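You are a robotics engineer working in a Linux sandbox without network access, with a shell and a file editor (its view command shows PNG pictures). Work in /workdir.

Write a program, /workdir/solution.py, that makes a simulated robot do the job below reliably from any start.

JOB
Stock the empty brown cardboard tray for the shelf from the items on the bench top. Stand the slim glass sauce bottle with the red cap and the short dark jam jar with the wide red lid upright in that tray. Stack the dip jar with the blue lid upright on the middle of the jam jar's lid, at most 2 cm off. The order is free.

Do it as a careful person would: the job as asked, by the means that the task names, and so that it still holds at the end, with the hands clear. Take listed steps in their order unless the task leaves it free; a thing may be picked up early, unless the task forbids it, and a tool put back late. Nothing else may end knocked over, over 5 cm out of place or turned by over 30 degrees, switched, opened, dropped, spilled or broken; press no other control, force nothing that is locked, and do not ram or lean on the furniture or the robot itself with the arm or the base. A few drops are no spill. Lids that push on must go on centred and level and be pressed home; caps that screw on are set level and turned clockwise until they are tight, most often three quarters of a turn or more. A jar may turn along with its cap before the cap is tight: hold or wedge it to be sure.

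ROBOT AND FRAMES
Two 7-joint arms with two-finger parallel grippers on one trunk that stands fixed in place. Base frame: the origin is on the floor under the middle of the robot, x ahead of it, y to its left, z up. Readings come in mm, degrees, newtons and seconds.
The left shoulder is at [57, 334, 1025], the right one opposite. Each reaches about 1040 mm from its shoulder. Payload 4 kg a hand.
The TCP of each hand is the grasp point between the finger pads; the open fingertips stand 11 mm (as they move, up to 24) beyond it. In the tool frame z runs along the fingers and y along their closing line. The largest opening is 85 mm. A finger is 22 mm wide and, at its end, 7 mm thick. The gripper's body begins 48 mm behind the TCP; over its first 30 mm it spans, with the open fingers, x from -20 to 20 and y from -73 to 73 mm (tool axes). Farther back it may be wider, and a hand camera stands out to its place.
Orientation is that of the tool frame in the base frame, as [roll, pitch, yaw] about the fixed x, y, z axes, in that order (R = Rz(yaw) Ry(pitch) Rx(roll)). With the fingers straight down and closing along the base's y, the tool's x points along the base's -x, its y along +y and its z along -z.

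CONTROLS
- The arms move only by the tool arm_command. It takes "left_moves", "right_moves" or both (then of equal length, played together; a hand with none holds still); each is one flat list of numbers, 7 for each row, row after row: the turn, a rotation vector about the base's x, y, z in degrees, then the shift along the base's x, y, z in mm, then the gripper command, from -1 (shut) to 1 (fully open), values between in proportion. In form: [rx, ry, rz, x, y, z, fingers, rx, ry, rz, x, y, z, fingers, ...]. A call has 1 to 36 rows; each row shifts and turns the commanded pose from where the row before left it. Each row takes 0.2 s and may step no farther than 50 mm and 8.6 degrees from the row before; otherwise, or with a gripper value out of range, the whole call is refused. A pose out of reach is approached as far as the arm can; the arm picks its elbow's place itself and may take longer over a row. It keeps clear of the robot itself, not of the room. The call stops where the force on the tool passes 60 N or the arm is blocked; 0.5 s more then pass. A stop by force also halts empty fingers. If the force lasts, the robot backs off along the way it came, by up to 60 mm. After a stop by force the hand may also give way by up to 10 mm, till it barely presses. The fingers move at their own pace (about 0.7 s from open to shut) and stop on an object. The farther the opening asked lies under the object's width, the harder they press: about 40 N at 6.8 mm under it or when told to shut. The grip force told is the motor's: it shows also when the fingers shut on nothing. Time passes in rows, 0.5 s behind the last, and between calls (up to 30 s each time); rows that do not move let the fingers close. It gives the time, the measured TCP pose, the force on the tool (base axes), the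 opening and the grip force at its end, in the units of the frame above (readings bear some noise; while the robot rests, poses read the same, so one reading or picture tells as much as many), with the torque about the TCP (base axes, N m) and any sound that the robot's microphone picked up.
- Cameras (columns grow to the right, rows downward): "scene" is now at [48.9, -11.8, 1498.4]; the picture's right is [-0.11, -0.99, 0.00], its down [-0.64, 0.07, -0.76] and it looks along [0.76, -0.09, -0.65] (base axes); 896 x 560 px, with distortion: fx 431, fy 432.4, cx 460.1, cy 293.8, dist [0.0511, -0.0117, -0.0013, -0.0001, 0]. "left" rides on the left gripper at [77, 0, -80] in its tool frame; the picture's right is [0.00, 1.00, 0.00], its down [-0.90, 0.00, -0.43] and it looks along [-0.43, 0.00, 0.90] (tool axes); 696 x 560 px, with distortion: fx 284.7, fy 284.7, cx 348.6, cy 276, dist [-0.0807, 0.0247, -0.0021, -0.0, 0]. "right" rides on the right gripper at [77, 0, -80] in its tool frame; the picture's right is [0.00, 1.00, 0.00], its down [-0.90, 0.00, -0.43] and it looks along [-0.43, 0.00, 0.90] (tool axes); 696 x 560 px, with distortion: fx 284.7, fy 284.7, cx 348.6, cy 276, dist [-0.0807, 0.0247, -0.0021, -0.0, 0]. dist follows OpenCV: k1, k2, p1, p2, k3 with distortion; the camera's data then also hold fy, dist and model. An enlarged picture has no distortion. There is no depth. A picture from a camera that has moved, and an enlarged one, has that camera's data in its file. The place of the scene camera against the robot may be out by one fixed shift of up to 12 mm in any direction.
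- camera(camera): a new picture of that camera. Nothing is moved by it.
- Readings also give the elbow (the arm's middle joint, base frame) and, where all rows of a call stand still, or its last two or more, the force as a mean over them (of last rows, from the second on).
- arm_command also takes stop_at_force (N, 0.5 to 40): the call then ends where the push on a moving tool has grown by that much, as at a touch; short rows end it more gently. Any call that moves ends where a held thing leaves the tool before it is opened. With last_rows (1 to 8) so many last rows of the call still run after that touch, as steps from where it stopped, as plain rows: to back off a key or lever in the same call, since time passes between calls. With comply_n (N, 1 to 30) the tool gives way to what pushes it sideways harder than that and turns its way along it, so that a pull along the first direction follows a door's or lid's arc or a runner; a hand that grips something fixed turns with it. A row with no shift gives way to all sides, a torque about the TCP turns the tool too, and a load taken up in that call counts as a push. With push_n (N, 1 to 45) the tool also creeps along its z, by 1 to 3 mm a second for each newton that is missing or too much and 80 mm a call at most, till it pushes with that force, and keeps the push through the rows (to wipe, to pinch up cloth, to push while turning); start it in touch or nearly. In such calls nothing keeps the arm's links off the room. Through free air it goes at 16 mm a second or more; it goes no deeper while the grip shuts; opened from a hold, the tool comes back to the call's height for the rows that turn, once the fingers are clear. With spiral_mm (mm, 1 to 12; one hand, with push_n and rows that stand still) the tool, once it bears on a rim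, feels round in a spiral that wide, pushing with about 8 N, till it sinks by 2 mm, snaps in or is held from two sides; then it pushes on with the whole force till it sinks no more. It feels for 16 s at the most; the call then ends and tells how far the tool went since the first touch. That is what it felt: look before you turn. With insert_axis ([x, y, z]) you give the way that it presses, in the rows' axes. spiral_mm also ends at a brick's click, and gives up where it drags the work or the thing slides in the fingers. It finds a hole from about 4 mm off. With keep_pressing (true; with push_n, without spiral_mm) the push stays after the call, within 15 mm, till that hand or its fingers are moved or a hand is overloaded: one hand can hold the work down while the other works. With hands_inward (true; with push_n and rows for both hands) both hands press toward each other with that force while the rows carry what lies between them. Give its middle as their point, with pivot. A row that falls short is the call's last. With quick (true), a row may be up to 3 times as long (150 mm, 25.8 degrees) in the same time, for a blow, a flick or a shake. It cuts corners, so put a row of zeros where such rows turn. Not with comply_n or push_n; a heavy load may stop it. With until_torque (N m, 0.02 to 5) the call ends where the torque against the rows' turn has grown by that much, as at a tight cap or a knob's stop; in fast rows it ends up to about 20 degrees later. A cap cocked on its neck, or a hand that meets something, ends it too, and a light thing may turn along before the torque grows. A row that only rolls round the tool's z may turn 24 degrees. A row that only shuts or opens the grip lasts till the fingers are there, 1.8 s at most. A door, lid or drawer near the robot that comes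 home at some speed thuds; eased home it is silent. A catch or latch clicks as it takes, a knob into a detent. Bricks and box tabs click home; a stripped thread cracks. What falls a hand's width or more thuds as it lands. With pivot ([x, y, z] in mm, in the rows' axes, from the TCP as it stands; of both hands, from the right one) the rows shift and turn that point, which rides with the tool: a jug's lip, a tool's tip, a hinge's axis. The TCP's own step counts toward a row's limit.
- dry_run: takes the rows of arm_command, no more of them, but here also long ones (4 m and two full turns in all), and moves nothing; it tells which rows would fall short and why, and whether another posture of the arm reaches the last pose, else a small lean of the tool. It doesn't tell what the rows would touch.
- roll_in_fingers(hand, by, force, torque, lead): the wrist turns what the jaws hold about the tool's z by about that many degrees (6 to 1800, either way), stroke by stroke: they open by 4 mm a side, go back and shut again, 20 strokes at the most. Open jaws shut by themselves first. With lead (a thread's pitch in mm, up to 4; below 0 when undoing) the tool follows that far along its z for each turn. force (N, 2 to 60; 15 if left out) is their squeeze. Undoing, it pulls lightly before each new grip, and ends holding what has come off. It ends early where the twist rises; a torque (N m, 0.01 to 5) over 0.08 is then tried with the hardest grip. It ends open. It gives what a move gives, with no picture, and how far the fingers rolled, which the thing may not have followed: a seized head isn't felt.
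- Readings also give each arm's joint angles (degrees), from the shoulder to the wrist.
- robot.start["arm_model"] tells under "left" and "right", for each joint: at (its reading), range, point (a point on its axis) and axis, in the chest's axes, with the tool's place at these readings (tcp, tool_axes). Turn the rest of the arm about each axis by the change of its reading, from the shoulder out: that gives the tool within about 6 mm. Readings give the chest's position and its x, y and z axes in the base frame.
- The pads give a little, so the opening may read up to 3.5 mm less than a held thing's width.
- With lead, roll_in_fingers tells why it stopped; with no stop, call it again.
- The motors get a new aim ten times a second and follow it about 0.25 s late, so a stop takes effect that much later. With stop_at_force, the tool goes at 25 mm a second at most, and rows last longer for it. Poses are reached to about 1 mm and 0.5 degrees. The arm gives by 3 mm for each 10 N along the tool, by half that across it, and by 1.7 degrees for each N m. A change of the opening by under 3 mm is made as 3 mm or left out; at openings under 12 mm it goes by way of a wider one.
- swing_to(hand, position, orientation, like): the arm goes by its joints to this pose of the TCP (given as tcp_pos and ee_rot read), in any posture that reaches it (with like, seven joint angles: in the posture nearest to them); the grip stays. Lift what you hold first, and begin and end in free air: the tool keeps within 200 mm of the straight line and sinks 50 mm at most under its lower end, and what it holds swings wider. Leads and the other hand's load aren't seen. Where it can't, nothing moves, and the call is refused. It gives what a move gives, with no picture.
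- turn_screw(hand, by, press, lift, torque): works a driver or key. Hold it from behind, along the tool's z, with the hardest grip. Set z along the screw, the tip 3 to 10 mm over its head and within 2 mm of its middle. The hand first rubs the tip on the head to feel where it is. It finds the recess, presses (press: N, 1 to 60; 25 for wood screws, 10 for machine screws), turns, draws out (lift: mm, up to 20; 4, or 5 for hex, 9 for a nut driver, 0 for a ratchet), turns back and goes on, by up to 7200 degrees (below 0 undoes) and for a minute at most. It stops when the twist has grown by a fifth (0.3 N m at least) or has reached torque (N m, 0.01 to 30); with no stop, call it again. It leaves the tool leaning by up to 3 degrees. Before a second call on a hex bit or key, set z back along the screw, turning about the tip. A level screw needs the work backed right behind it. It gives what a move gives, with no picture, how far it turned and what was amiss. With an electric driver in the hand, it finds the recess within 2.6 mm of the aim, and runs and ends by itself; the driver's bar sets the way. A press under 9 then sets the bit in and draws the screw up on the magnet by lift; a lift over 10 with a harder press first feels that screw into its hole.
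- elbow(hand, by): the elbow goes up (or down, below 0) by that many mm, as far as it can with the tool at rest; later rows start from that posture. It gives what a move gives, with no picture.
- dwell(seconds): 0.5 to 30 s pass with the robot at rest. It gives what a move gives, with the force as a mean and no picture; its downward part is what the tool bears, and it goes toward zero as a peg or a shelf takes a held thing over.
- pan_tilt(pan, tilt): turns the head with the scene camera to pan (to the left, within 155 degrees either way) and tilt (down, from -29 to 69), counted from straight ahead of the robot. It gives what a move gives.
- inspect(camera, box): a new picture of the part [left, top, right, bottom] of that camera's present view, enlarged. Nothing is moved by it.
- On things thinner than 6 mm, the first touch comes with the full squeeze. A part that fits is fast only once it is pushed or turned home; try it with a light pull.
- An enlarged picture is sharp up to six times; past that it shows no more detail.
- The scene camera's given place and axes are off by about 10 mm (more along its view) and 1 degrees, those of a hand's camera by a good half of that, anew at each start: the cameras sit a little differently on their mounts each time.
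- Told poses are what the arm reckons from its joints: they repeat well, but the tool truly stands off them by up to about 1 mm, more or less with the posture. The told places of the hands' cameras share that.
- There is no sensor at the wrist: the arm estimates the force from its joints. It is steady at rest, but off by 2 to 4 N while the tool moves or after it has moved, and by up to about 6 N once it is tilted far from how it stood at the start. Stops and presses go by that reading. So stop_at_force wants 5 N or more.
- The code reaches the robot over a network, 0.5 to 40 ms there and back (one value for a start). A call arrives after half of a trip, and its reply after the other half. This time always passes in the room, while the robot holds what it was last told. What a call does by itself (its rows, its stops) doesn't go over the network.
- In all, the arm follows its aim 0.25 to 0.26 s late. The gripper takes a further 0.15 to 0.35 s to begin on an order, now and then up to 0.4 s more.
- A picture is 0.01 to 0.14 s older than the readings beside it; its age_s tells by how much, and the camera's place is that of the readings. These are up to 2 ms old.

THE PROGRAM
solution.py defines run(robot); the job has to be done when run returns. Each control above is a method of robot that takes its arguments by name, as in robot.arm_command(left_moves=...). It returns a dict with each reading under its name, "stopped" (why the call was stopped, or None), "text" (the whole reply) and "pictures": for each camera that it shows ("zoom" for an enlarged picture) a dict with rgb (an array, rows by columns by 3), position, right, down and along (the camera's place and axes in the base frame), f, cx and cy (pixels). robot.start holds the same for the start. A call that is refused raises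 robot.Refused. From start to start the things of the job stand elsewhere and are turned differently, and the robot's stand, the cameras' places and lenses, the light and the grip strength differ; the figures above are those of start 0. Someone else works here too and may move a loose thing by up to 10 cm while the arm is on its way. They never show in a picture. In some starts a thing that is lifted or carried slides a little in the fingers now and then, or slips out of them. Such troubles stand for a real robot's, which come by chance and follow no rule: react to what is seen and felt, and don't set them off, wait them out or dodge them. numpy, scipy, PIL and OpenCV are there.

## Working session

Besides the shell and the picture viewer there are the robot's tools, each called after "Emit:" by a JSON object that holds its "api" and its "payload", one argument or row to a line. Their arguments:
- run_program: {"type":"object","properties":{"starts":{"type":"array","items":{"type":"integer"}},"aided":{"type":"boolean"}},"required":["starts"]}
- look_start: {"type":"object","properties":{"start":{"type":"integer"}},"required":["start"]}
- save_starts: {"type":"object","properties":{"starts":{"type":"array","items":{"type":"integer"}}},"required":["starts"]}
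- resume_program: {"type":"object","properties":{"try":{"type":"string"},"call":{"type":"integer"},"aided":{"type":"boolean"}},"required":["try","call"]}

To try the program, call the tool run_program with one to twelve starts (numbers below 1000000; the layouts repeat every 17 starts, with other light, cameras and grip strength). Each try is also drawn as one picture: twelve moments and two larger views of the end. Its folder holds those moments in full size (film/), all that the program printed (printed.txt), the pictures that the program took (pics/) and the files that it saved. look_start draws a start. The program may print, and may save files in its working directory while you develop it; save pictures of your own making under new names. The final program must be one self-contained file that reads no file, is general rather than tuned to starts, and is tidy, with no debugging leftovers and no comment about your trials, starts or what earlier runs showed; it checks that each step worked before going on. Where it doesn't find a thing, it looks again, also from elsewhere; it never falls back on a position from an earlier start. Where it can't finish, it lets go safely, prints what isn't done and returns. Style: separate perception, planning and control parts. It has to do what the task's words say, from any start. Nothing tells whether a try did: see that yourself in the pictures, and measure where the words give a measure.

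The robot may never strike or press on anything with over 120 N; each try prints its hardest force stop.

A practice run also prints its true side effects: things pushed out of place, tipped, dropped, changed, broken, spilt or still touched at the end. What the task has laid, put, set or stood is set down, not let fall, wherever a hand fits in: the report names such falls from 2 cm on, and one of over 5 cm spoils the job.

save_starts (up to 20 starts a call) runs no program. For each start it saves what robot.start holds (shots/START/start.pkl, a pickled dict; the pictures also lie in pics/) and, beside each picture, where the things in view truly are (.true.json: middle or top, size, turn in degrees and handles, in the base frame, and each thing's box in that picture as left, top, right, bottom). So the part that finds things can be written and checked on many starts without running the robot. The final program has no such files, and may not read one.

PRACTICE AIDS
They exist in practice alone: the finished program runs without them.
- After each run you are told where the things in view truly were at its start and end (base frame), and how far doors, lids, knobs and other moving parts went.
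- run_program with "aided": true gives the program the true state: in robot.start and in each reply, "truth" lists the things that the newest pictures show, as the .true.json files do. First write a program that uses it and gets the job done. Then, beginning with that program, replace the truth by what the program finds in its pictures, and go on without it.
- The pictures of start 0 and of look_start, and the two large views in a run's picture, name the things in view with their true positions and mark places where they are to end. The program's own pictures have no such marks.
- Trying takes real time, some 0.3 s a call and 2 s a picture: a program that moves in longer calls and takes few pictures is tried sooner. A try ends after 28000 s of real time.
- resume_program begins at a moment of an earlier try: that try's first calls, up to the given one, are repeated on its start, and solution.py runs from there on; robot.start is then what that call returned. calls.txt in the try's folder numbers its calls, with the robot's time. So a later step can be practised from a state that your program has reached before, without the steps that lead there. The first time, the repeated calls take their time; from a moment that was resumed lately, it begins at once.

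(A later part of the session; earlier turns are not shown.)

View /tmp/m0.png

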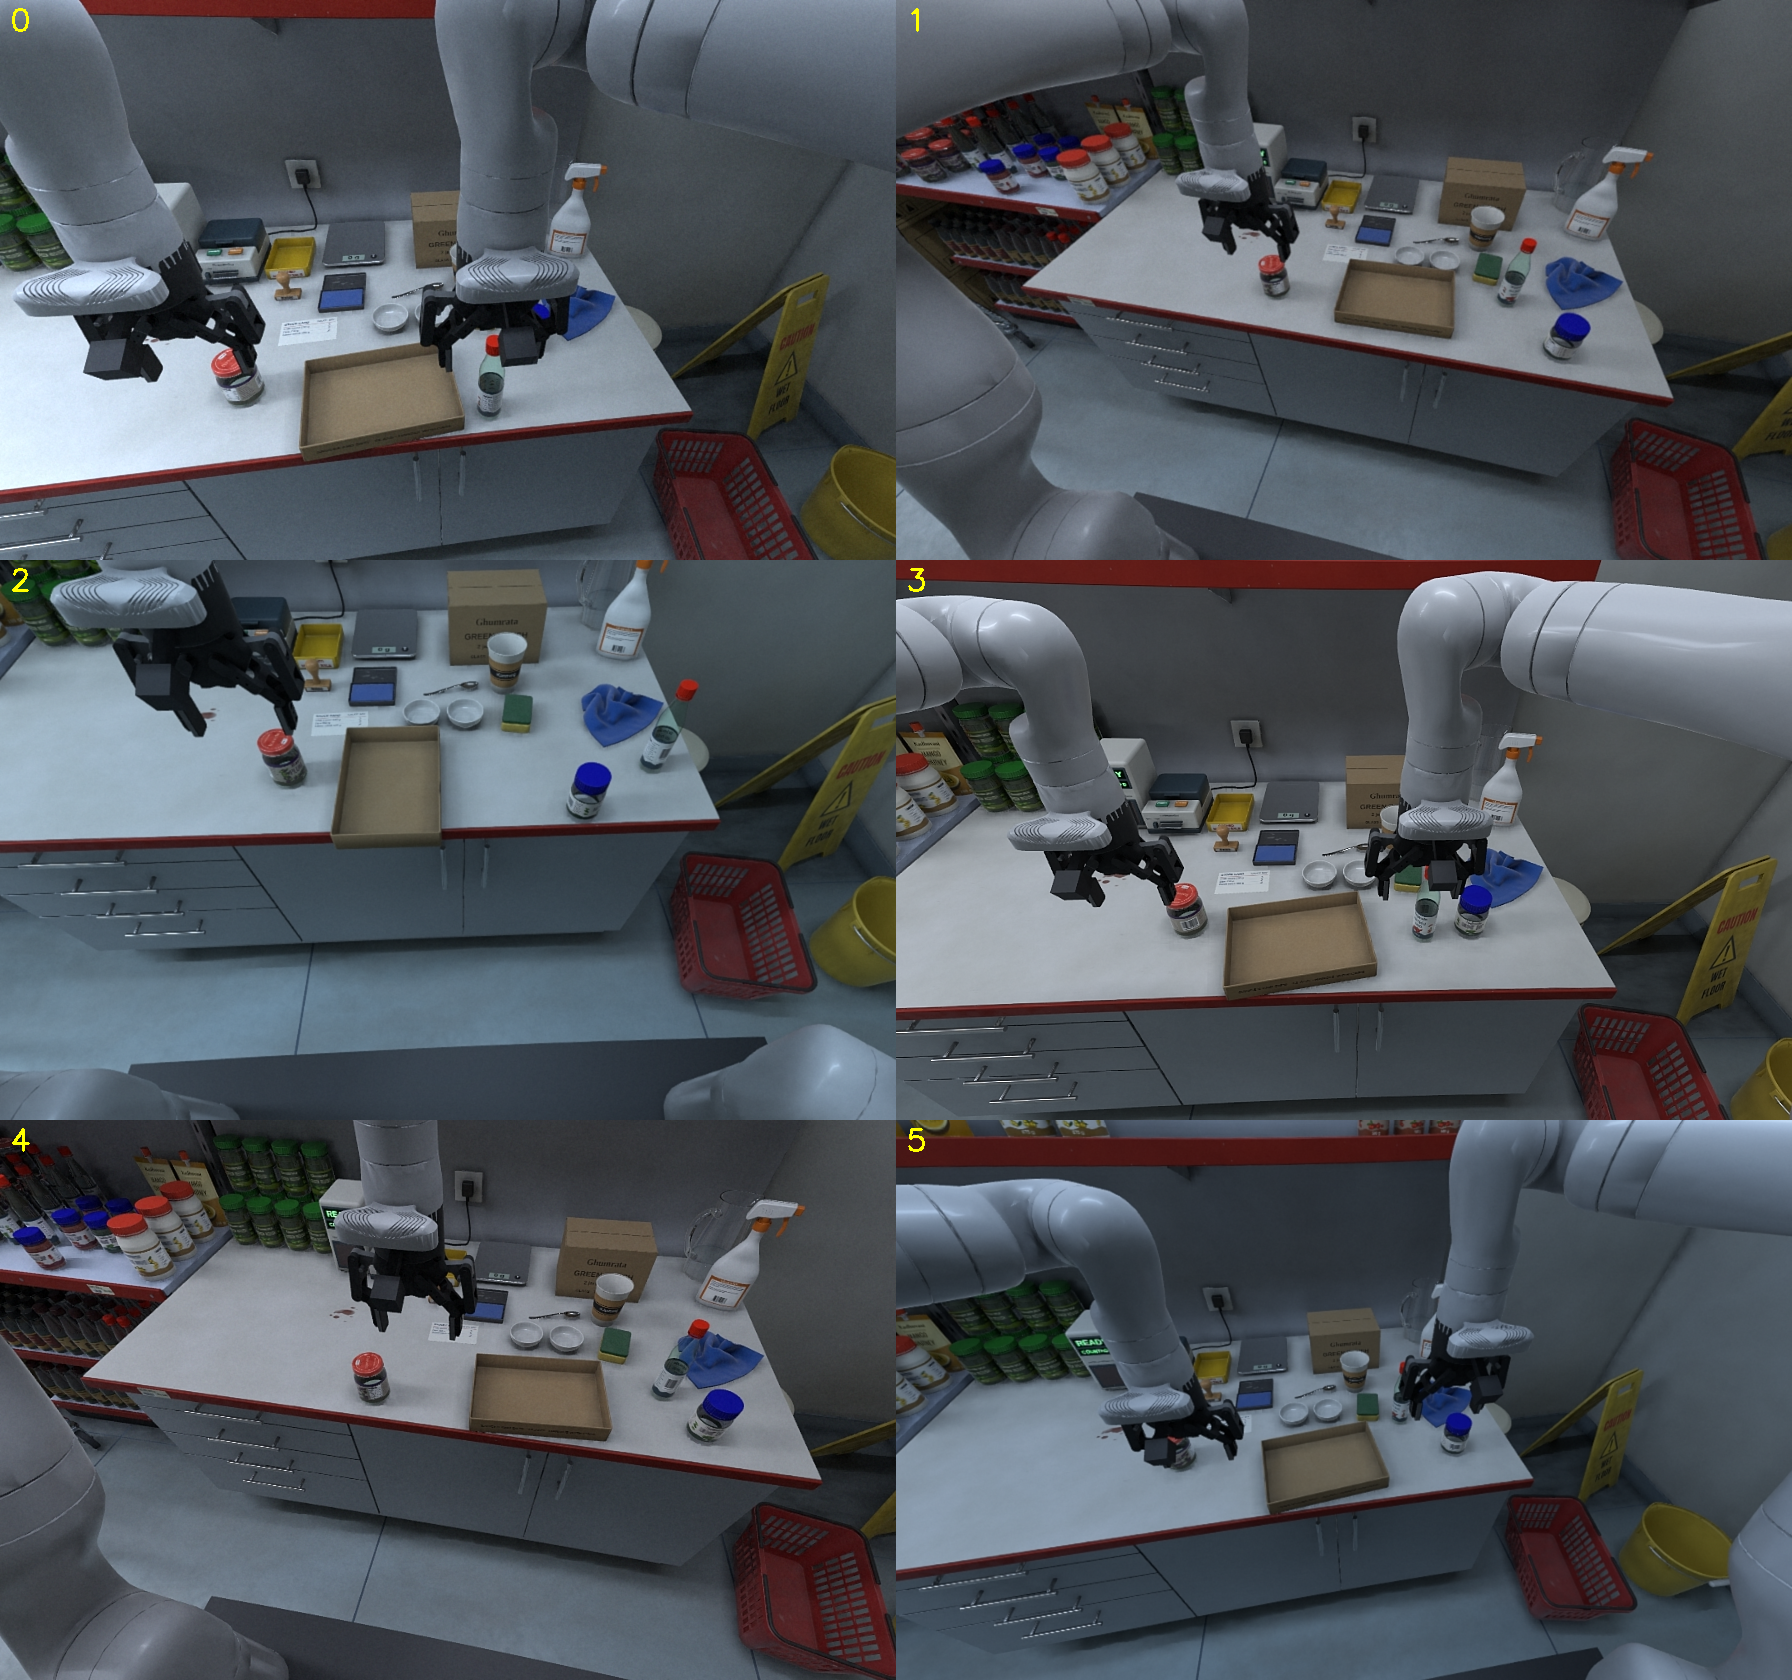

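View /tmp/m1.png

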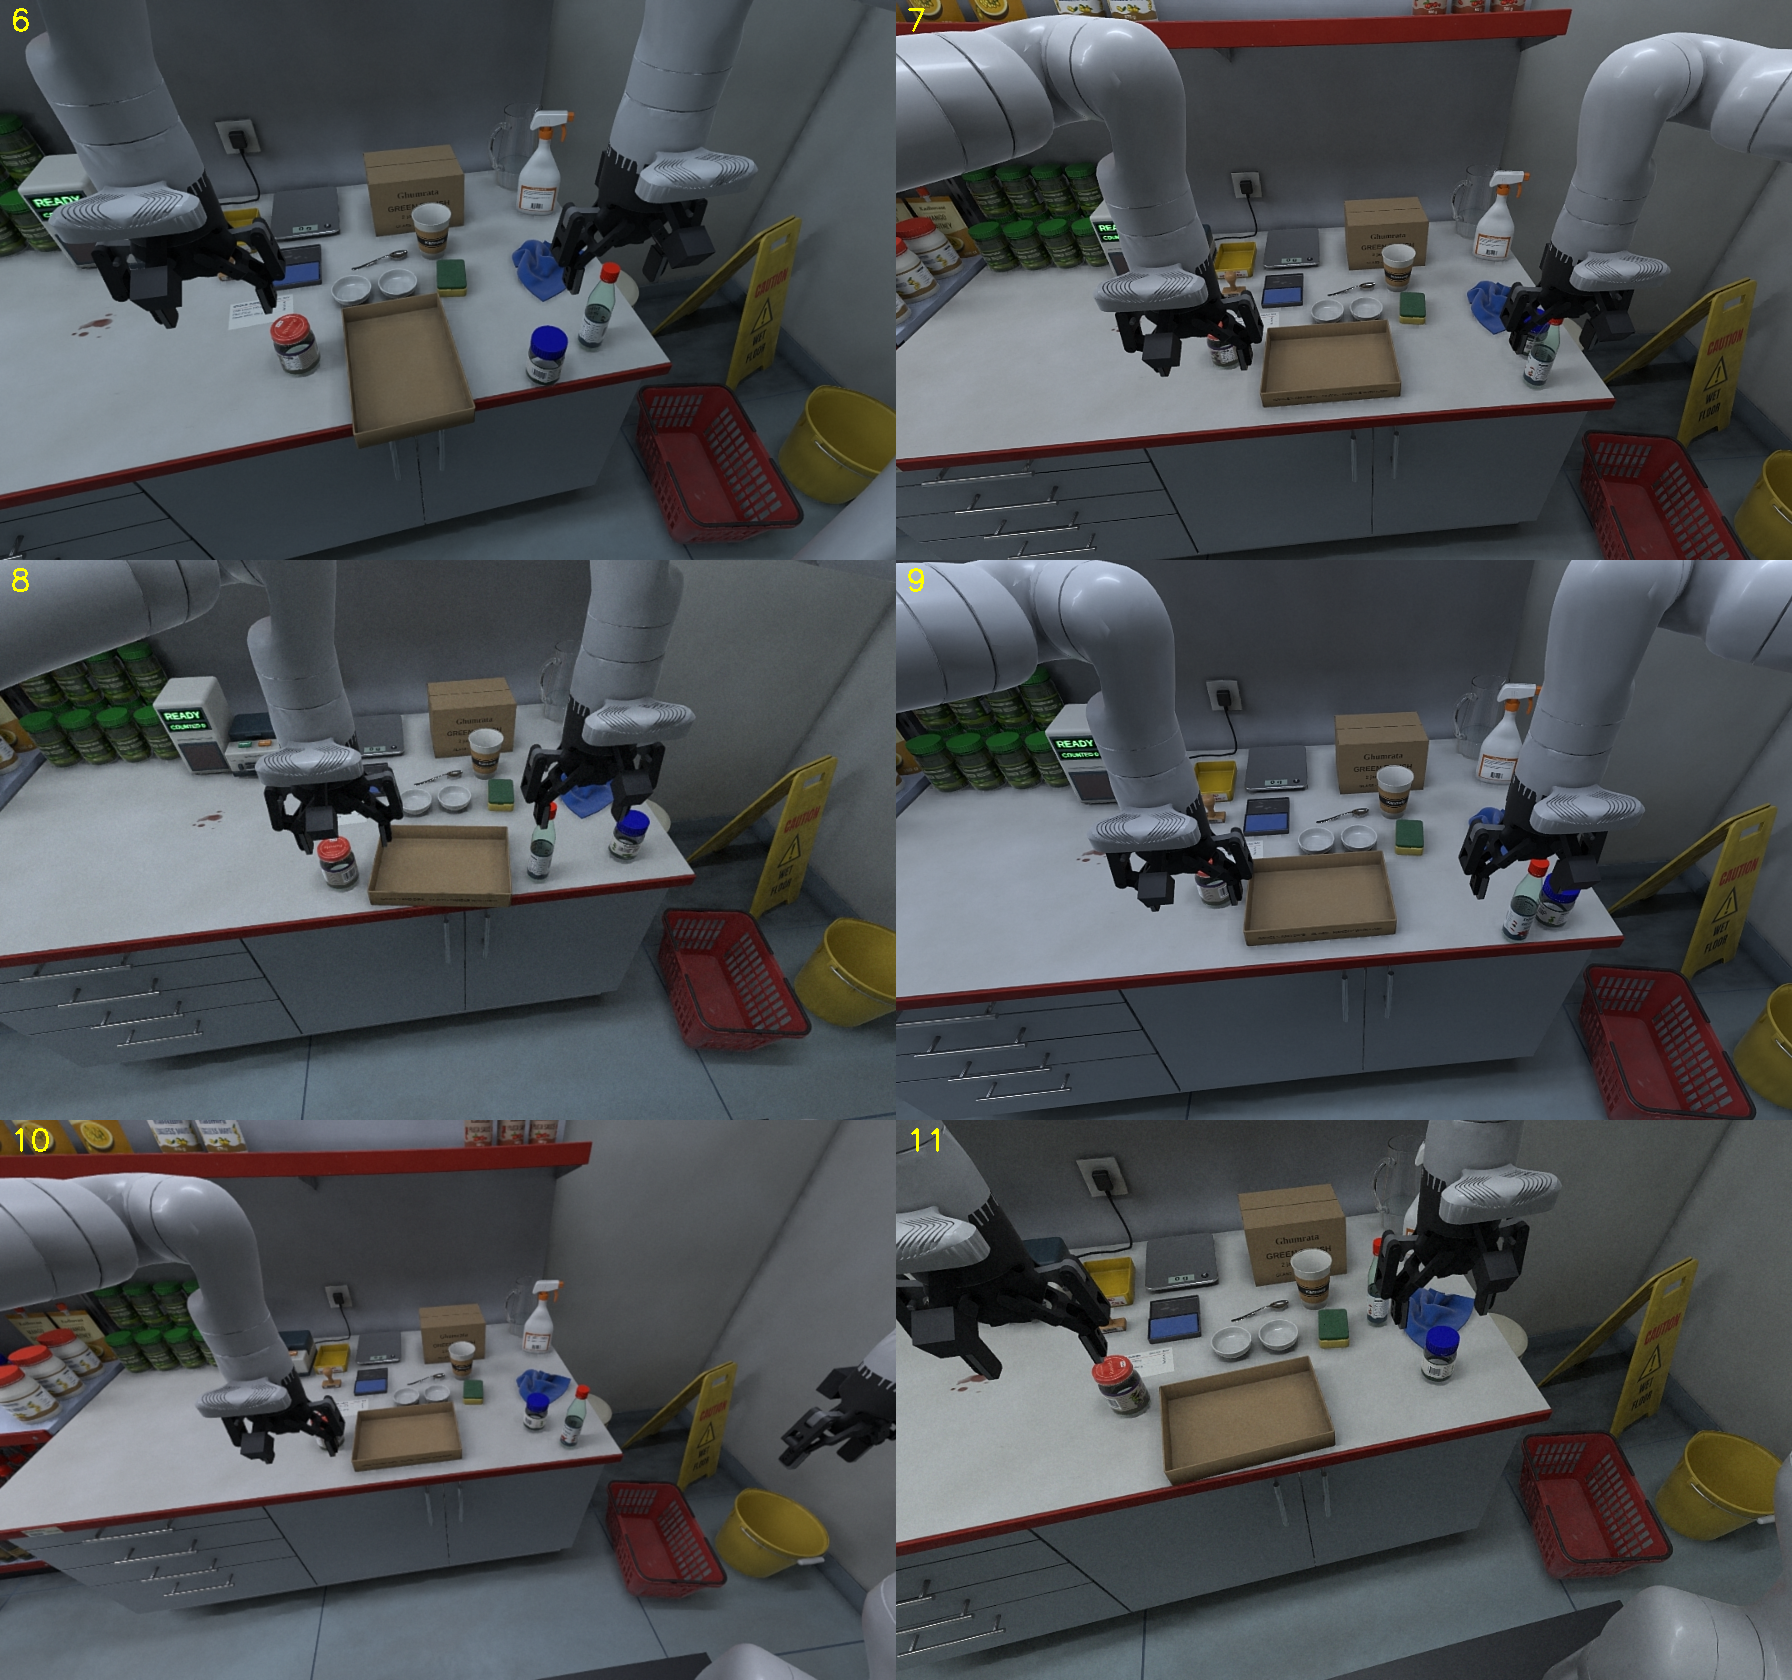

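View /tmp/m2.png

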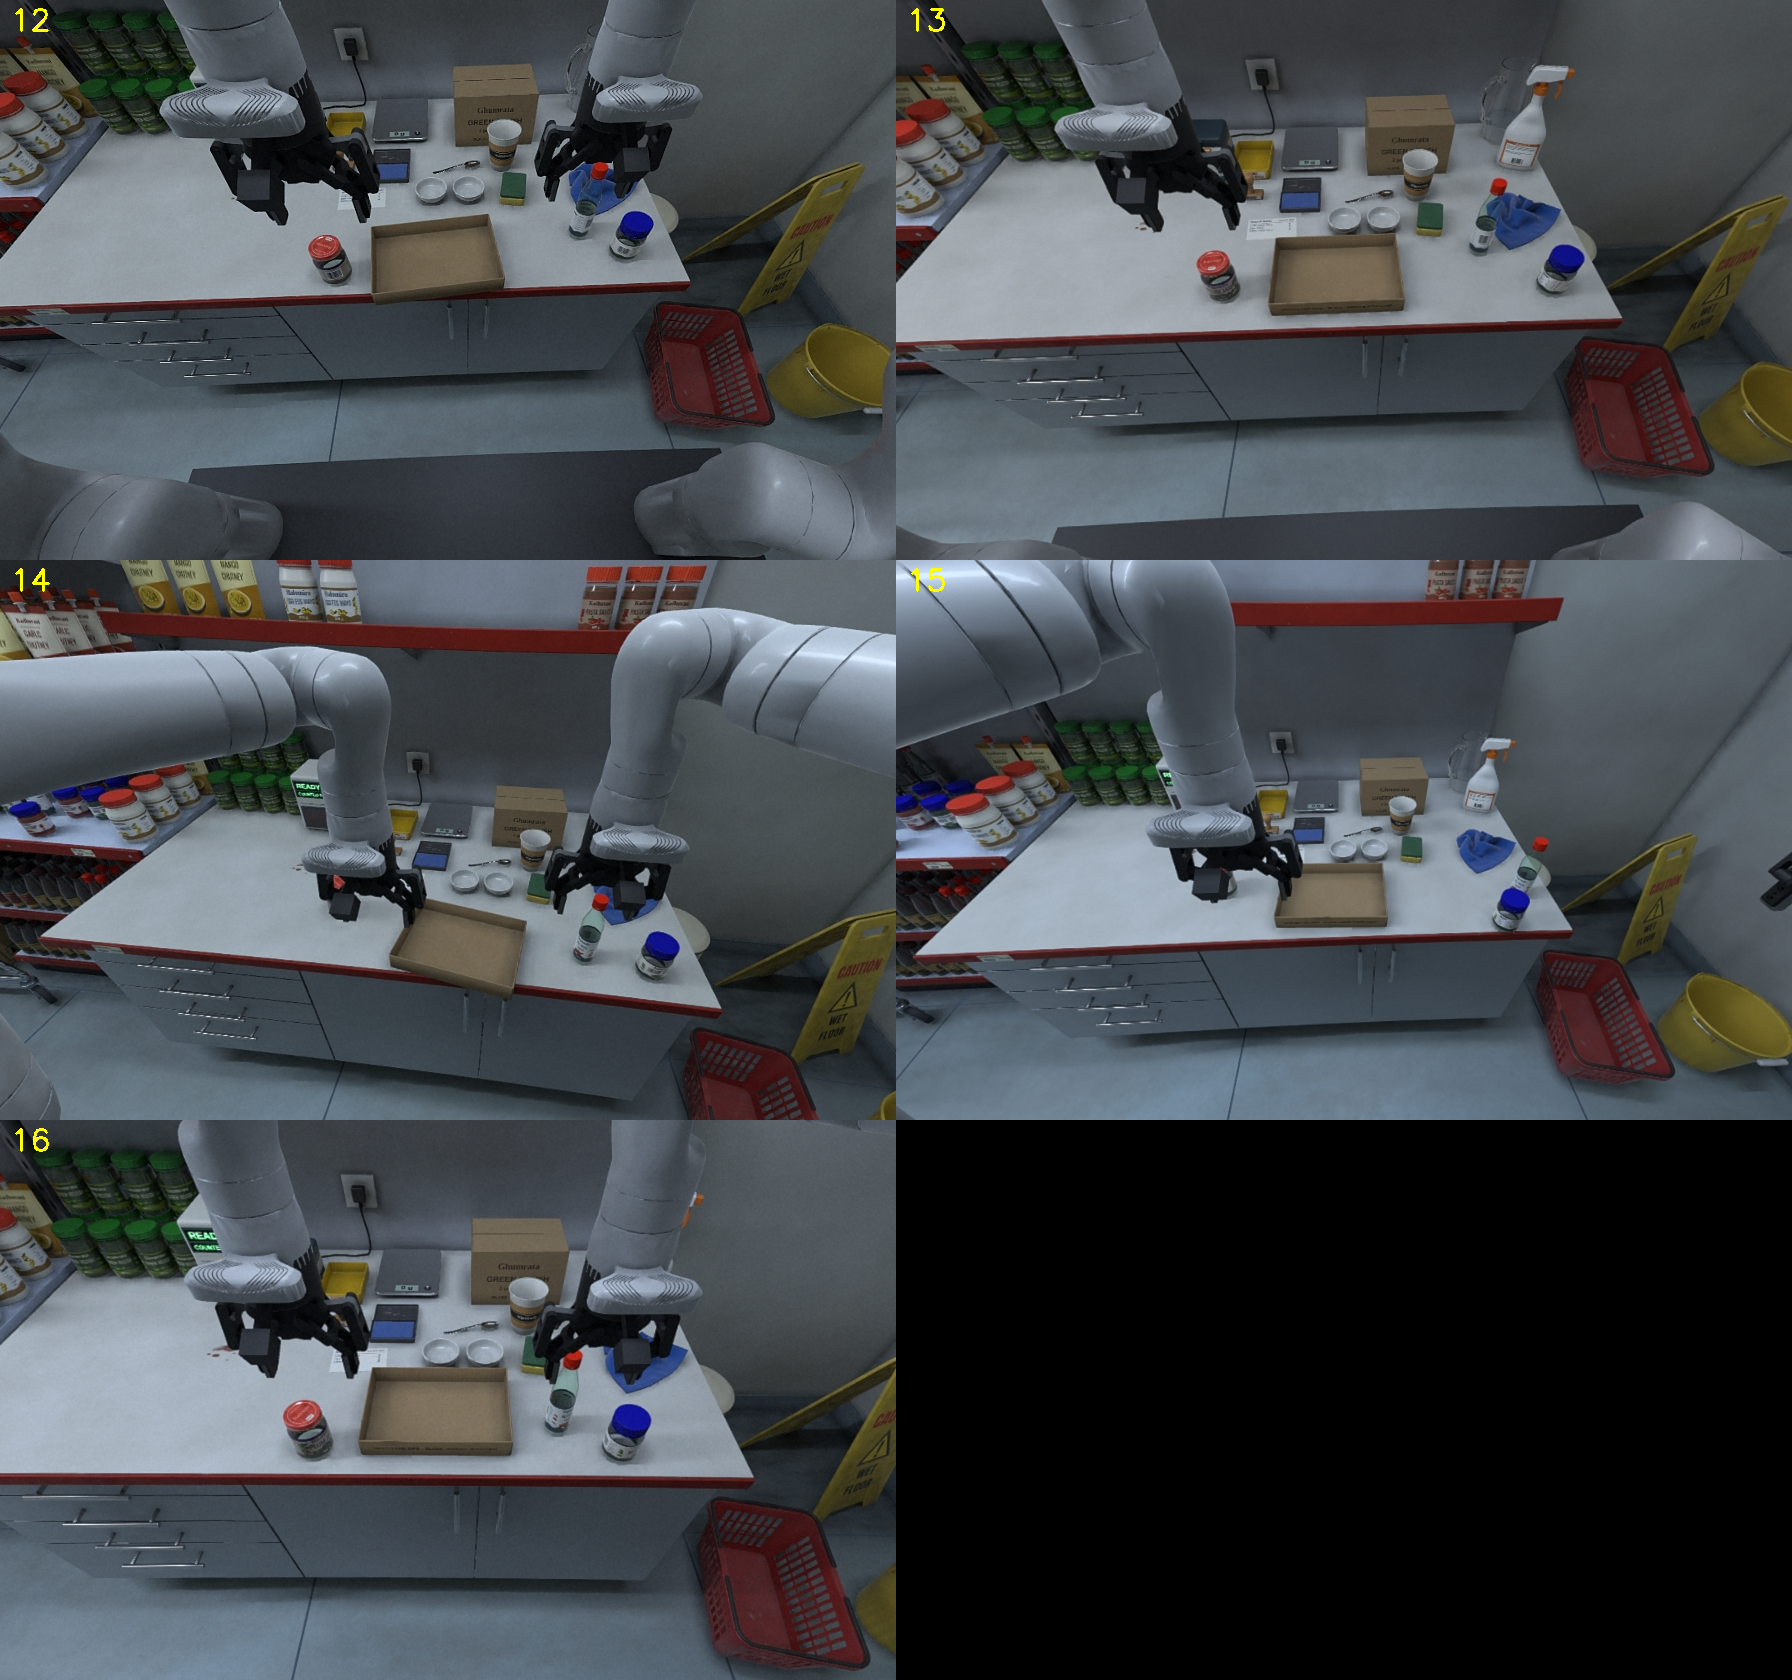

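```bash
cd /workdir; cat > solution.py <<'E'
import numpy as np, time, pickle
from scipy.spatial.transform import Rotation as Rot
def R_of(r,h): return Rot.from_euler('xyz',r[h+'_ee_rot'],degrees=True)
def ori(az,lean):
    return Rot.from_euler('z',az,degrees=True)*Rot.from_euler('y',-lean,degrees=True)*Rot.from_euler('x',180,degrees=True)
def rows(r,h,p,R,g=1):
    p0=np.array(r[h+'_tcp_pos']); d=np.array(p)-p0; rv=(R*R_of(r,h).inv()).as_rotvec(degrees=True)
    n=int(max(1,np.ceil(np.linalg.norm(d)/45),np.ceil(np.linalg.norm(rv)/8)))
    return [float(v) for v in list(rv/n)+list(d/n)+[g]]*n
def run(robot):
    r=robot.start
    print(r.keys()); print(r.get('truth'))
    t=time.time()
    r=robot.arm_command(left_moves=[0,0,22.5,0,0,0,1]*8,right_moves=[0,0,-22.5,0,0,0,1]*8)
    print(time.time()-t,r.keys(),r['pictures'].keys()); print(r['text'])
    for h,p,az in (('left',[560,337,950],0),('right',[480,-200,1000],0)):
        m=rows(r,h,p,ori(az,45))
        d=robot.dry_run(**{h+'_moves':m}); print({k:v for k,v in d.items() if k!='pictures'})
        r=robot.arm_command(**{h+'_moves':m}); print(r['text'])
    d=robot.dry_run(right_moves=[0,0,0,50,0,0,1]*14); print({k:v for k,v in d.items() if k!='pictures'})
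    for c in ('scene','left','right'):
        t=time.time(); q=robot.camera(camera=c); print(time.time()-t,q.keys(),q['text'])
    q=robot.inspect(camera='scene',box=[440,300,600,440]); print({k:v for k,v in q['pictures']['zoom'].items() if k!='rgb'},q['pictures']['zoom']['rgb'].shape)
    r=robot.arm_command(left_moves=rows(r,'left',[520,337,840],ori(0,85)));print(r['text'])
    q=robot.camera(camera='left')
    q=robot.inspect(camera='left',box=[230,130,470,400])
    r=robot.arm_command(right_moves=rows(r,'right',[400,-200,900],ori(0,85)));print(r['text'])
    q=robot.camera(camera='right')
    q=robot.inspect(camera='right',box=[150,100,550,420])
    q=robot.camera(camera='scene')
E
```

```text
(no output)
```

Emit:
{"api": "run_program", "payload": {
  "starts": [0],
  "aided": true
}}

```text
start 0: the program ran to its end; ended at 13 s after 17 calls; force stops 0; side effects: none; picture: runs/002_start0/film.png
truly, at the start (base frame, mm): red chilli sauce bottle middle [553.0, -138.0, 857.0], turned 137.0 degrees; delivery tray top [602.0, 68.0, 764.0], turned -85.0 degrees; small jam jar middle [654.0, 337.0, 809.0], turned 147.0 degrees; mint dip jar middle [713.0, -261.0, 810.0], turned 117.0 degrees; small jam lid middle [654.0, 337.0, 855.0], turned 147.0 degrees; red chilli sauce cap middle [553.0, -138.0, 948.0], turned 137.0 degrees; cardboard delivery tray middle [602.0, 68.0, 782.0], turned -85.0 degrees
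truly, at the end (base frame, mm): red chilli sauce bottle middle [553.0, -138.0, 857.0], turned 137.0 degrees; delivery tray top [602.0, 68.0, 764.0], turned -85.0 degrees; small jam jar middle [654.0, 337.0, 809.0], turned 147.0 degrees; mint dip jar middle [713.0, -261.0, 810.0], turned 117.0 degrees; small jam lid middle [654.0, 337.0, 855.0], turned 147.0 degrees; red chilli sauce cap middle [553.0, -138.0, 948.0], turned 137.0 degrees; mint dip lid middle [713.0, -261.0, 854.0], turned 117.0 degrees; cardboard delivery tray middle [602.0, 68.0, 782.0], turned -85.0 degrees; stock card middle [820.0, 240.0, 760.0], turned -87.0 degrees; sponge middle [820.0, -170.0, 776.0]; tasting dish middle [820.0, 50.0, 775.0], turned -90.0 degrees; rubber stamp middle [950.0, 305.0, 799.0], turned -90.0 degrees; tasting dish middle [820.0, -50.0, 775.0], turned -90.0 degrees; ink pad middle [950.0, 170.0, 768.0], turned -90.0 degrees
ntre': [950.0, 170.0, 768.0], 'size': [110.0, 144.0, 16.0], 'yaw': -90.0, 'tilt': 0, 'foot_top_z': [760.0, 776.0]}]}
1.0434019565582275 dict_keys(['stopped', 'text', 'taken', 'truth', 'pictures']) taken
0.9277918338775635 dict_keys(['stopped', 'text', 'taken', 'truth', 'pictures']) taken
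0.896169900894165 dict_keys(['stopped', 'text', 'taken', 'truth', 'pictures']) taken
{'position': array([  48.9,  -11.8, 1498.4]), 'right': array([-0.1114, -0.9938,  0.    ]), 'down': array([-0.6413,  0.0719, -0.7639]), 'along': array([ 0.7592, -0.0851, -0.6453]), 'f': 1747.8, 'cx': 206.4, 'cy': -25.3, 'age_s': 0.025} (563, 896, 3)
time: 10.7
left_tcp_pos: [549.0, 337.1, 919.1]
left_ee_rot: [179.7, -56.8, 0.4]
left_ft_force: [0.3, -0.7, -0.5]
left_wrist_torque: [0.25, -0.12, 0.18]
left_gripper_width: 85.1
left_grip_force: 0.1
left_joint angles: [-27.1, 31.7, -33.4, 145.0, -14.1, -51.5, 21.7]
left_elbow: [250.9, 435.1, 1384.9]
left hand out of reach, approached as far as the arm can: row 2 (row 2: joint 4 at its end (1 is at the shoulder); short by 5.0 mm and 2.0 degrees)
right_tcp_pos: [479.6, -199.6, 999.6]
right_ee_rot: [-179.7, -44.7, 0.0]
right_ft_force: [-1.6, 1.2, 0.3]
right_wrist_torque: [-0.03, -0.12, 0.13]
right_gripper_width: 85.1
right_grip_force: 0.0
right_joint angles: [108.5, 27.4, 103.1, 134.7, -73.7, 17.1, 51.2]
right_elbow: [8.9, -136.9, 1395.9]
left joints allow a turn about the tool's z of: [160.0, -280.0]
chest position: [-0.1, -0.1, 1024.8]
chest axes: [[1.0, 0.0, 0.0], [0.0, 1.0, 0.0], [0.0, 0.0, 1.0]]
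head pan, tilt: [-6.4, 40.2]
time: 12.6
left_tcp_pos: [549.1, 337.2, 919.0]
left_ee_rot: [179.7, -56.8, 0.4]
left_ft_force: [0.2, -1.1, -0.9]
left_wrist_torque: [0.1, -0.3, 0.29]
left_gripper_width: 85.1
left_grip_force: 0.0
left_joint angles: [-27.1, 31.8, -33.3, 145.0, -13.9, -51.6, 21.6]
left_elbow: [252.0, 434.9, 1384.2]
right_tcp_pos: [464.6, -199.9, 980.6]
right_ee_rot: [179.8, -52.2, -0.1]
right_ft_force: [-0.9, 1.7, 0.7]
right_wrist_torque: [-0.12, 0.04, 0.02]
right_gripper_width: 85.1
right_grip_force: 0.0
right_joint angles: [92.8, 9.7, 61.9, 144.7, -53.3, -23.4, 23.8]
right_elbow: [65.0, -253.1, 1438.9]
right hand out of reach, approached as far as the arm can: row 2 (row 2: joint 4 at its end (1 is at the shoulder); short by 19.0 mm and 6.0 degrees)
right joints allow a turn about the tool's z of: [200.0, -250.0]
chest position: [-0.1, -0.1, 1024.8]
chest axes: [[1.0, 0.0, 0.0], [0.0, 1.0, 0.0], [0.0, 0.0, 1.0]]
head pan, tilt: [-6.4, 40.2]
```

```bash
cd /workdir; ls -R runs/002_start0 | head -60; cat runs/002_start0/calls.txt; cut -c1-700 runs/002_start0/printed.txt | head -70
```

```text
runs/002_start0:
calls.txt
film
film.png
pics
printed.txt
solution.py

runs/002_start0/film:
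00_0s.png
01_0s.png
02_7s.png
03_7s.png
04_7s.png
05_9s.png
06_9s.png
07_13s.png
08_13s.png
09_13s.png
10_13s.png
11_13s.png

runs/002_start0/pics:
000_left.json
000_left.png
000_right.json
000_right.png
000_scene.json
000_scene.png
008_scene.json
008_scene.png
009_left.json
009_left.png
010_right.json
010_right.png
011_zoom.json
011_zoom.png
013_left.json
013_left.png
014_zoom.json
014_zoom.png
016_right.json
016_right.png
017_zoom.json
017_zoom.png
018_scene.json
018_scene.png
1 3.6 s arm_command
2 3.7 s dry_run
3 6.8 s arm_command
4 6.8 s dry_run
5 9.2 s arm_command
6 9.2 s dry_run
7 9.2 s camera
8 9.2 s camera
9 9.3 s camera
10 9.3 s inspect
11 10.7 s arm_command
12 10.7 s camera
13 10.8 s inspect
14 12.6 s arm_command
15 12.6 s camera
16 12.6 s inspect
17 12.7 s camera
dict_keys(['stopped', 'text', 'time', 'left_tcp_pos', 'left_ee_rot', 'left_ft_force', 'left_wrist_torque', 'left_gripper_width', 'left_grip_force', 'left_joint angles', 'left_elbow', 'right_tcp_pos', 'right_ee_rot', 'right_ft_force', 'right_wrist_torque', 'right_gripper_width', 'right_grip_force', 'right_joint angles', 'right_elbow', 'chest position', 'chest axes', 'head pan, tilt', 'truth', 'pictures', 'arm_model'])
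[{'name': 'red chilli sauce bottle', 'centre': [553.0, -138.0, 857.0], 'size': [47.0, 47.0, 194.0], 'yaw': 137.0, 'tilt': 0, 'foot_top_z': [760.0, 954.0]}, {'name': 'delivery tray', 'top': [602.0, 68.0, 764.0], 'size': [284.0, 194.0], 'yaw': -85.0}, {'name': 'small jam jar', 'centre': [654.0, 337.0, 809.0], 'size': [71.0, 71.0, 98.0], 'yaw': 147.0, 'tilt': 0, 'foot_top_z': [760.0, 858.0]}, {'name': 'mint dip jar', 'centre': [713.0, -261.0, 810.0], 'size': [64.0, 64.0, 100.0], 'yaw': 117.0, 'tilt': 0, 'foot_top_z': [760.0, 860.0]}, {'name': 'small jam lid', 'centre': [654.0, 337.0, 855.0], 'size': [65.0, 65.0, 12.0], 'yaw': 147.0, 'tilt': 0, 'foot_top_z': [849.0, 861.0]}, {'name': 'red chilli
7.07205605506897 dict_keys(['stopped', 'text', 'time', 'left_tcp_pos', 'left_ee_rot', 'left_ft_force', 'left_wrist_torque', 'left_gripper_width', 'left_grip_force', 'left_joint angles', 'left_elbow', 'right_tcp_pos', 'right_ee_rot', 'right_ft_force', 'right_wrist_torque', 'right_gripper_width', 'right_grip_force', 'right_joint angles', 'right_elbow', "left joints allow a turn about the tool's z of", "right joints allow a turn about the tool's z of", 'chest position', 'chest axes', 'head pan, tilt', 'truth', 'pictures']) dict_keys([])
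time: 3.6
left_tcp_pos: [402.9, 221.2, 1120.9]
left_ee_rot: [179.7, 0.0, -0.1]
left_ft_force: [0.9, -1.3, 0.1]
left_wrist_torque: [0.22, 0.26, 0.09]
left_gripper_width: 85.1
left_grip_force: 0.1
left_joint angles: [47.3, 6.2, 34.6, 87.1, -3.8, 87.8, -12.6]
left_elbow: [97.9, 298.0, 1443.1]
right_tcp_pos: [366.4, -85.7, 1135.2]
right_ee_rot: [179.8, -0.1, -0.1]
right_ft_force: [0.1, -1.4, -0.5]
right_wrist_torque: [0.12, 0.08, 0.02]
right_gripper_width: 85.1
right_grip_force: 0.2
right_joint angles: [92.1, 21.4, 80.4, 79.9, -21.1, 95.9, -14.8]
right_elbow: [65.1, -169.9, 1413.9]
left joints allow a turn about the tool's z of: [190.0, -210.0]
right joints allow a turn about the tool's z of: [190.0, -210.0]
chest position: [-0.1, -0.1, 1024.8]
chest axes: [[1.0, 0.0, 0.0], [0.0, 1.0, 0.0001], [0.0, -0.0001, 1.0]]
head pan, tilt: [-6.4, 40.2]
{'stopped': None, 'text': 'every row is in reach', 'every row is in reach': '', 'truth': [{'name': 'red chilli sauce bottle', 'centre': [553.0, -138.0, 857.0], 'size': [47.0, 47.0, 194.0], 'yaw': 137.0, 'tilt': 0, 'foot_top_z': [760.0, 954.0]}, {'name': 'delivery tray', 'top': [602.0, 68.0, 764.0], 'size': [284.0, 194.0], 'yaw': -85.0}, {'name': 'small jam jar', 'centre': [654.0, 337.0, 809.0], 'size': [71.0, 71.0, 98.0], 'yaw': 147.0, 'tilt': 0, 'foot_top_z': [760.0, 858.0]}, {'name': 'mint dip jar', 'centre': [713.0, -261.0, 810.0], 'size': [64.0, 64.0, 100.0], 'yaw': 117.0, 'tilt': 0, 'foot_top_z': [760.0, 860.0]}, {'name': 'small jam lid', 'centre': [654.0, 337.0, 855.0], 'size': [65.0, 
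time: 6.8
left_tcp_pos: [560.1, 336.9, 949.8]
left_ee_rot: [-179.6, -45.0, 0.1]
left_ft_force: [0.0, -1.5, -1.2]
left_wrist_torque: [0.2, -0.16, 0.28]
left_gripper_width: 85.1
left_grip_force: 0.1
left_joint angles: [-16.4, 16.2, -18.4, 131.2, -23.0, -12.8, 25.1]
left_elbow: [169.0, 367.8, 1429.1]
right_tcp_pos: [366.4, -85.8, 1135.2]
right_ee_rot: [179.9, -0.1, 0.0]
right_ft_force: [-2.5, 0.2, -1.3]
right_wrist_torque: [-0.08, -0.34, 0.08]
right_gripper_width: 85.1
right_grip_force: 0.0
right_joint angles: [92.1, 21.4, 80.4, 79.9, -21.0, 95.9, -14.7]
right_elbow: [64.9, -171.0, 1414.0]
left joints allow a turn about the tool's z of: [260.0, -260.0]
chest position: [-0.1, -0.1, 1024.8]
chest axes: [[1.0, 0.0, 0.0], [0.0, 1.0, 0.0], [0.0, 0.0, 1.0]]
head pan, tilt: [-6.4, 40.2]
{'stopped': None, 'text': 'every row is in reach', 'every row is in reach': '', 'truth': [{'name': 'red chilli sauce bottle', 'centre': [553.0, -138.0, 857.0], 'size': [47.0, 47.0, 194.0], 'yaw': 137.0, 'tilt': 0, 'foot_top_z': [760.0, 954.0]}, {'name': 'delivery tray', 'top': [602.0, 68.0, 764.0], 'size': [284.0, 194.0], 'yaw': -85.0}, {'name': 'small jam jar', 'centre': [654.0, 337.0, 809.0], 'size': [71.0, 71.0, 98.0], 'yaw': 147.0, 'tilt': 0, 'foot_top_z': [760.0, 858.0]}, {'name': 'mint dip jar', 'centre': [713.0, -261.0, 810.0], 'size': [64.0, 64.0, 100.0], 'yaw': 117.0, 'tilt': 0, 'foot_top_z': [760.0, 860.0]}, {'name': 'small jam lid', 'centre': [654.0, 337.0, 855.0], 'size': [65.0, 
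time: 9.2
left_tcp_pos: [560.3, 337.0, 950.6]
left_ee_rot: [-179.5, -45.0, 0.0]
left_ft_force: [0.4, -1.9, -1.7]
left_wrist_torque: [0.17, -0.2, 0.33]
left_gripper_width: 85.1
left_grip_force: 0.1
left_joint angles: [-16.4, 16.0, -18.4, 131.2, -22.9, -12.6, 25.1]
left_elbow: [167.9, 368.0, 1429.9]
right_tcp_pos: [479.6, -199.9, 999.7]
right_ee_rot: [-179.8, -44.7, 0.1]
right_ft_force: [-1.4, 1.6, 0.3]
right_wrist_torque: [-0.11, -0.13, 0.07]
right_gripper_width: 85.1
right_grip_force: 0.1
right_joint angles: [108.5, 27.5, 103.2, 134.7, -73.6, 17.1, 51.1]
right_elbow: [9.1, -135.9, 1395.0]
right joints allow a turn about the tool's z of: [70.0, -270.0]
chest position: [-0.1, -0.1, 1024.8]
chest axes: [[1.0, 0.0, 0.0], [0.0, 1.0, 0.0], [0.0, 0.0, 1.0]]
head pan, tilt: [-6.4, 40.2]
{'stopped': None, 'text': 'right hand would fall short: row 11, 12, 13, 14 (row 11: joint 4 at its end (1 is at the shoulder); short by 52.0 mm and 0.0 degrees; no clear posture reaches the last pose from here)', 'right hand would fall short': 'row 11, 12, 13, 14 (row 11: joint 4 at its end (1 is at the shoulder); short by 52.0 mm and 0.0 degrees; no clear posture reaches the last pose from here)', 'truth': [{'name': 'red chilli sauce bottle', 'centre': [553.0, -138.0, 857.0], 'size': [47.0, 47.0, 194.0], 'yaw': 137.0, 'tilt': 0, 'foot_top_z': [760.0, 954.0]}, {'name': 'delivery tray', 'top': [602.0, 68.0, 764.0], 'size': [284.0, 194.0], 'yaw': -85.0}, {'name': 'small jam jar', 'centre': [65
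```

View /workdir/runs/002_start0/film.png

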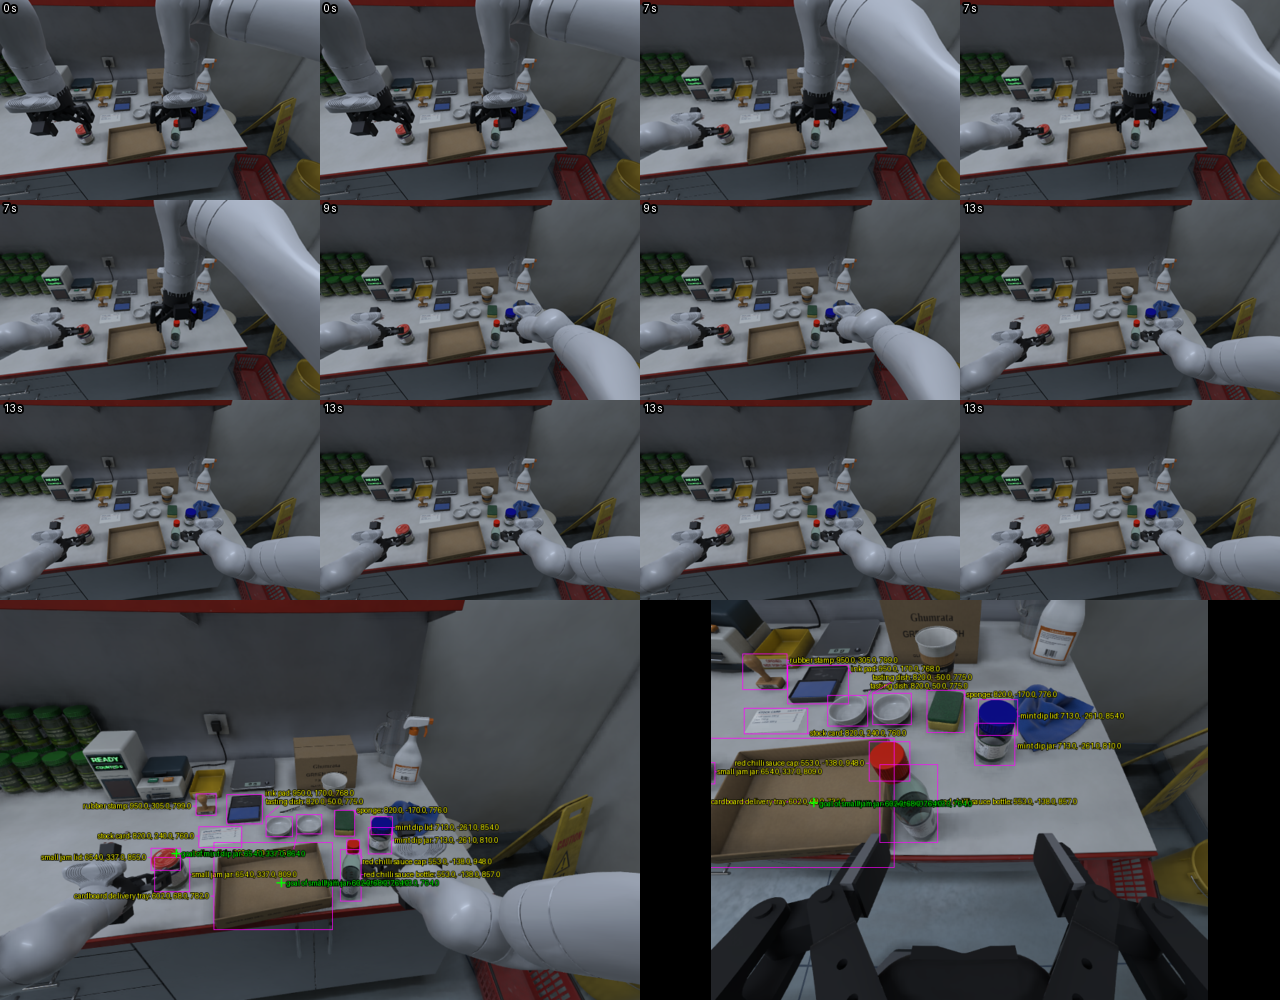

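```bash
cd /workdir/runs/002_start0/pics; python3 - <<'E'
import cv2,numpy as np
def L(n,h=560):
    im=cv2.imread(n); return cv2.resize(im,(int(im.shape[1]*h/im.shape[0]),h))
a=np.hstack([L('009_left.png'),L('014_zoom.png')]); b=np.hstack([L('016_right.png'),L('017_zoom.png')])
w=max(a.shape[1],b.shape[1]); P=lambda x:np.pad(x,((0,0),(0,w-x.shape[1]),(0,0)))
cv2.imwrite('/tmp/a.png',np.vstack([P(a),P(b)]))
E
```

```text
(no output)
```

View /tmp/a.png

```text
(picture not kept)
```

```bash
cd /workdir; python3 - <<'E'
import pickle,json,numpy as np,cv2
for s in range(17):
    d=pickle.load(open(f'shots/{s}/start.pkl','rb'))
    print(s,d['left_joint angles'],d['right_joint angles'],d['right_elbow'])
c=json.load(open('runs/002_start0/pics/011_zoom.json')); print(c)
E
```

```text
0 [-38.1, 20.0, -78.1, 84.5, 19.6, 91.2, 141.2] [36.9, 10.7, -1.9, 78.3, 0.3, 91.0, 141.3] [124.9, -287.9, 1438.0]
1 [-9.9, 14.3, -21.8, 82.0, 5.3, 84.8, 168.2] [-29.2, 4.5, 10.7, 88.3, -0.8, 87.3, -140.1] [87.0, -351.0, 1444.0]
2 [0.9, 8.9, -22.2, 79.7, 3.3, 92.0, 157.3] [-37.6, 5.0, 4.4, 94.4, -0.4, 80.6, -137.9] [86.0, -357.0, 1444.0]
3 [-22.5, 18.4, -41.7, 84.5, 12.4, 81.8, 160.4] [13.6, 19.9, -23.7, 74.8, 7.9, 87.0, 143.4] [198.2, -303.1, 1421.0]
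4 [5.5, 16.2, -28.7, 74.2, 7.6, 91.5, 147.1] [-48.5, 4.5, -3.1, 84.0, 0.3, 91.4, -134.5] [78.0, -357.9, 1444.1]
5 [-17.9, 21.9, -59.9, 86.1, 19.0, 82.8, 137.5] [-30.2, 17.9, -68.2, 81.6, 16.6, 91.5, 143.4] [161.9, -399.9, 1427.1]
6 [5.1, 15.6, -28.1, 74.6, 7.3, 91.4, 148.0] [122.9, -28.4, 73.4, 88.8, 27.5, 98.9, 133.0] [174.2, -487.9, 1398.1]
7 [4.1, 17.2, -31.5, 75.2, 8.9, 90.0, 145.5] [-44.6, 29.9, -80.9, 83.6, 29.5, 91.0, 145.5] [198.0, -480.9, 1392.9]
8 [20.6, 21.3, -17.3, 69.4, 6.2, 90.2, 143.3] [-15.8, 14.2, -49.1, 77.0, 10.7, 93.5, 148.3] [152.9, -364.0, 1434.0]
9 [-0.1, 18.4, -36.7, 81.9, 11.0, 83.2, 143.4] [-44.2, 26.9, -91.5, 89.1, 27.0, 91.4, 133.3] [183.8, -466.9, 1403.1]
10 [-2.7, 13.2, -31.8, 84.9, 6.9, 83.9, 150.9] [-43.3, 5.0, 2.1, 94.3, -0.2, 80.7, -134.6] [83.0, -359.1, 1444.0]
11 [-12.6, 15.5, -47.9, 75.4, 11.5, 93.9, 146.6] [-31.4, 15.6, -66.2, 80.5, 14.2, 92.9, 146.7] [147.1, -394.0, 1432.0]
12 [8.5, 5.8, -28.0, 80.4, 2.8, 94.4, 143.8] [-23.5, 18.9, -63.3, 81.4, 16.9, 89.8, 141.5] [177.1, -390.1, 1425.1]
13 [-0.2, 12.9, -29.7, 76.5, 6.4, 92.4, 151.3] [-42.0, 4.4, 5.5, 90.8, -0.4, 84.8, -132.5] [81.0, -356.1, 1444.1]
14 [-4.0, 12.6, -32.4, 85.1, 6.7, 84.3, 151.6] [10.8, 19.0, -26.6, 70.4, 8.2, 92.5, 144.3] [193.0, -311.0, 1424.1]
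15 [33.2, 6.8, -2.2, 78.7, 0.3, 94.5, 144.6] [-72.5, 6.1, -32.1, 78.3, 3.2, 96.5, -139.0] [66.0, -370.9, 1444.1]
16 [-1.8, 13.8, -32.3, 80.9, 7.3, 87.5, 149.8] [-6.0, 18.4, -44.0, 80.5, 12.7, 86.1, 142.6] [187.0, -350.8, 1425.1]
{'position': [48.9, -11.8, 1498.4], 'right': [-0.1114, -0.9938, 0.0], 'down': [-0.6413, 0.0719, -0.7639], 'along': [0.7592, -0.0851, -0.6453], 'f': 1747.8, 'cx': 206.4, 'cy': -25.3, 'age_s': 0.025}
```

```bash
cd /workdir; cat > solution.py <<'E'
import numpy as np, time, pickle
from scipy.spatial.transform import Rotation as Rot
def R_of(r,h): return Rot.from_euler('xyz',r[h+'_ee_rot'],degrees=True)
def ori(az,lean):
    return Rot.from_euler('z',az,degrees=True)*Rot.from_euler('y',-lean,degrees=True)*Rot.from_euler('x',180,degrees=True)
def rows(r,h,p,R,g=1):
    p0=np.array(r[h+'_tcp_pos']); d=np.array(p)-p0; rv=(R*R_of(r,h).inv()).as_rotvec(degrees=True)
    n=int(max(1,np.ceil(np.linalg.norm(d)/45),np.ceil(np.linalg.norm(rv)/8)))
    return [float(v) for v in list(rv/n)+list(d/n)+[g]]*n
def show(r,h): print(r['time'],h,r['stopped'],r[h+'_tcp_pos'],r[h+'_ee_rot'],r[h+'_joint angles'],r[h+'_elbow'])
def run(robot):
    r=robot.start
    for h,p,like in (('left',[480,400,1080],[0,15,0,105,0,25,0]),('right',[480,-400,1080],[0,15,0,105,0,25,0])):
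        try:
            r=robot.swing_to(hand=h,position=p,orientation=list(ori(0,25).as_euler('xyz',degrees=True)),like=like); show(r,h)
        except robot.Refused as e: print('refused',e)
    r=robot.pan_tilt(pan=0,tilt=48); print(r['time'],r['pictures'].keys())
    for c in ('scene','left','right'): robot.camera(camera=c)
    r=robot.arm_command(right_moves=rows(r,'right',[560,-400,1000],ori(20,45)));show(r,'right')
    r=robot.arm_command(right_moves=rows(r,'right',[560,-380,850],ori(90,75)));show(r,'right')
    robot.camera(camera='right')
    robot.inspect(camera='right',box=[200,20,500,420])
    robot.inspect(camera='scene',box=[460,200,620,360])
E
```

```text
(no output)
```

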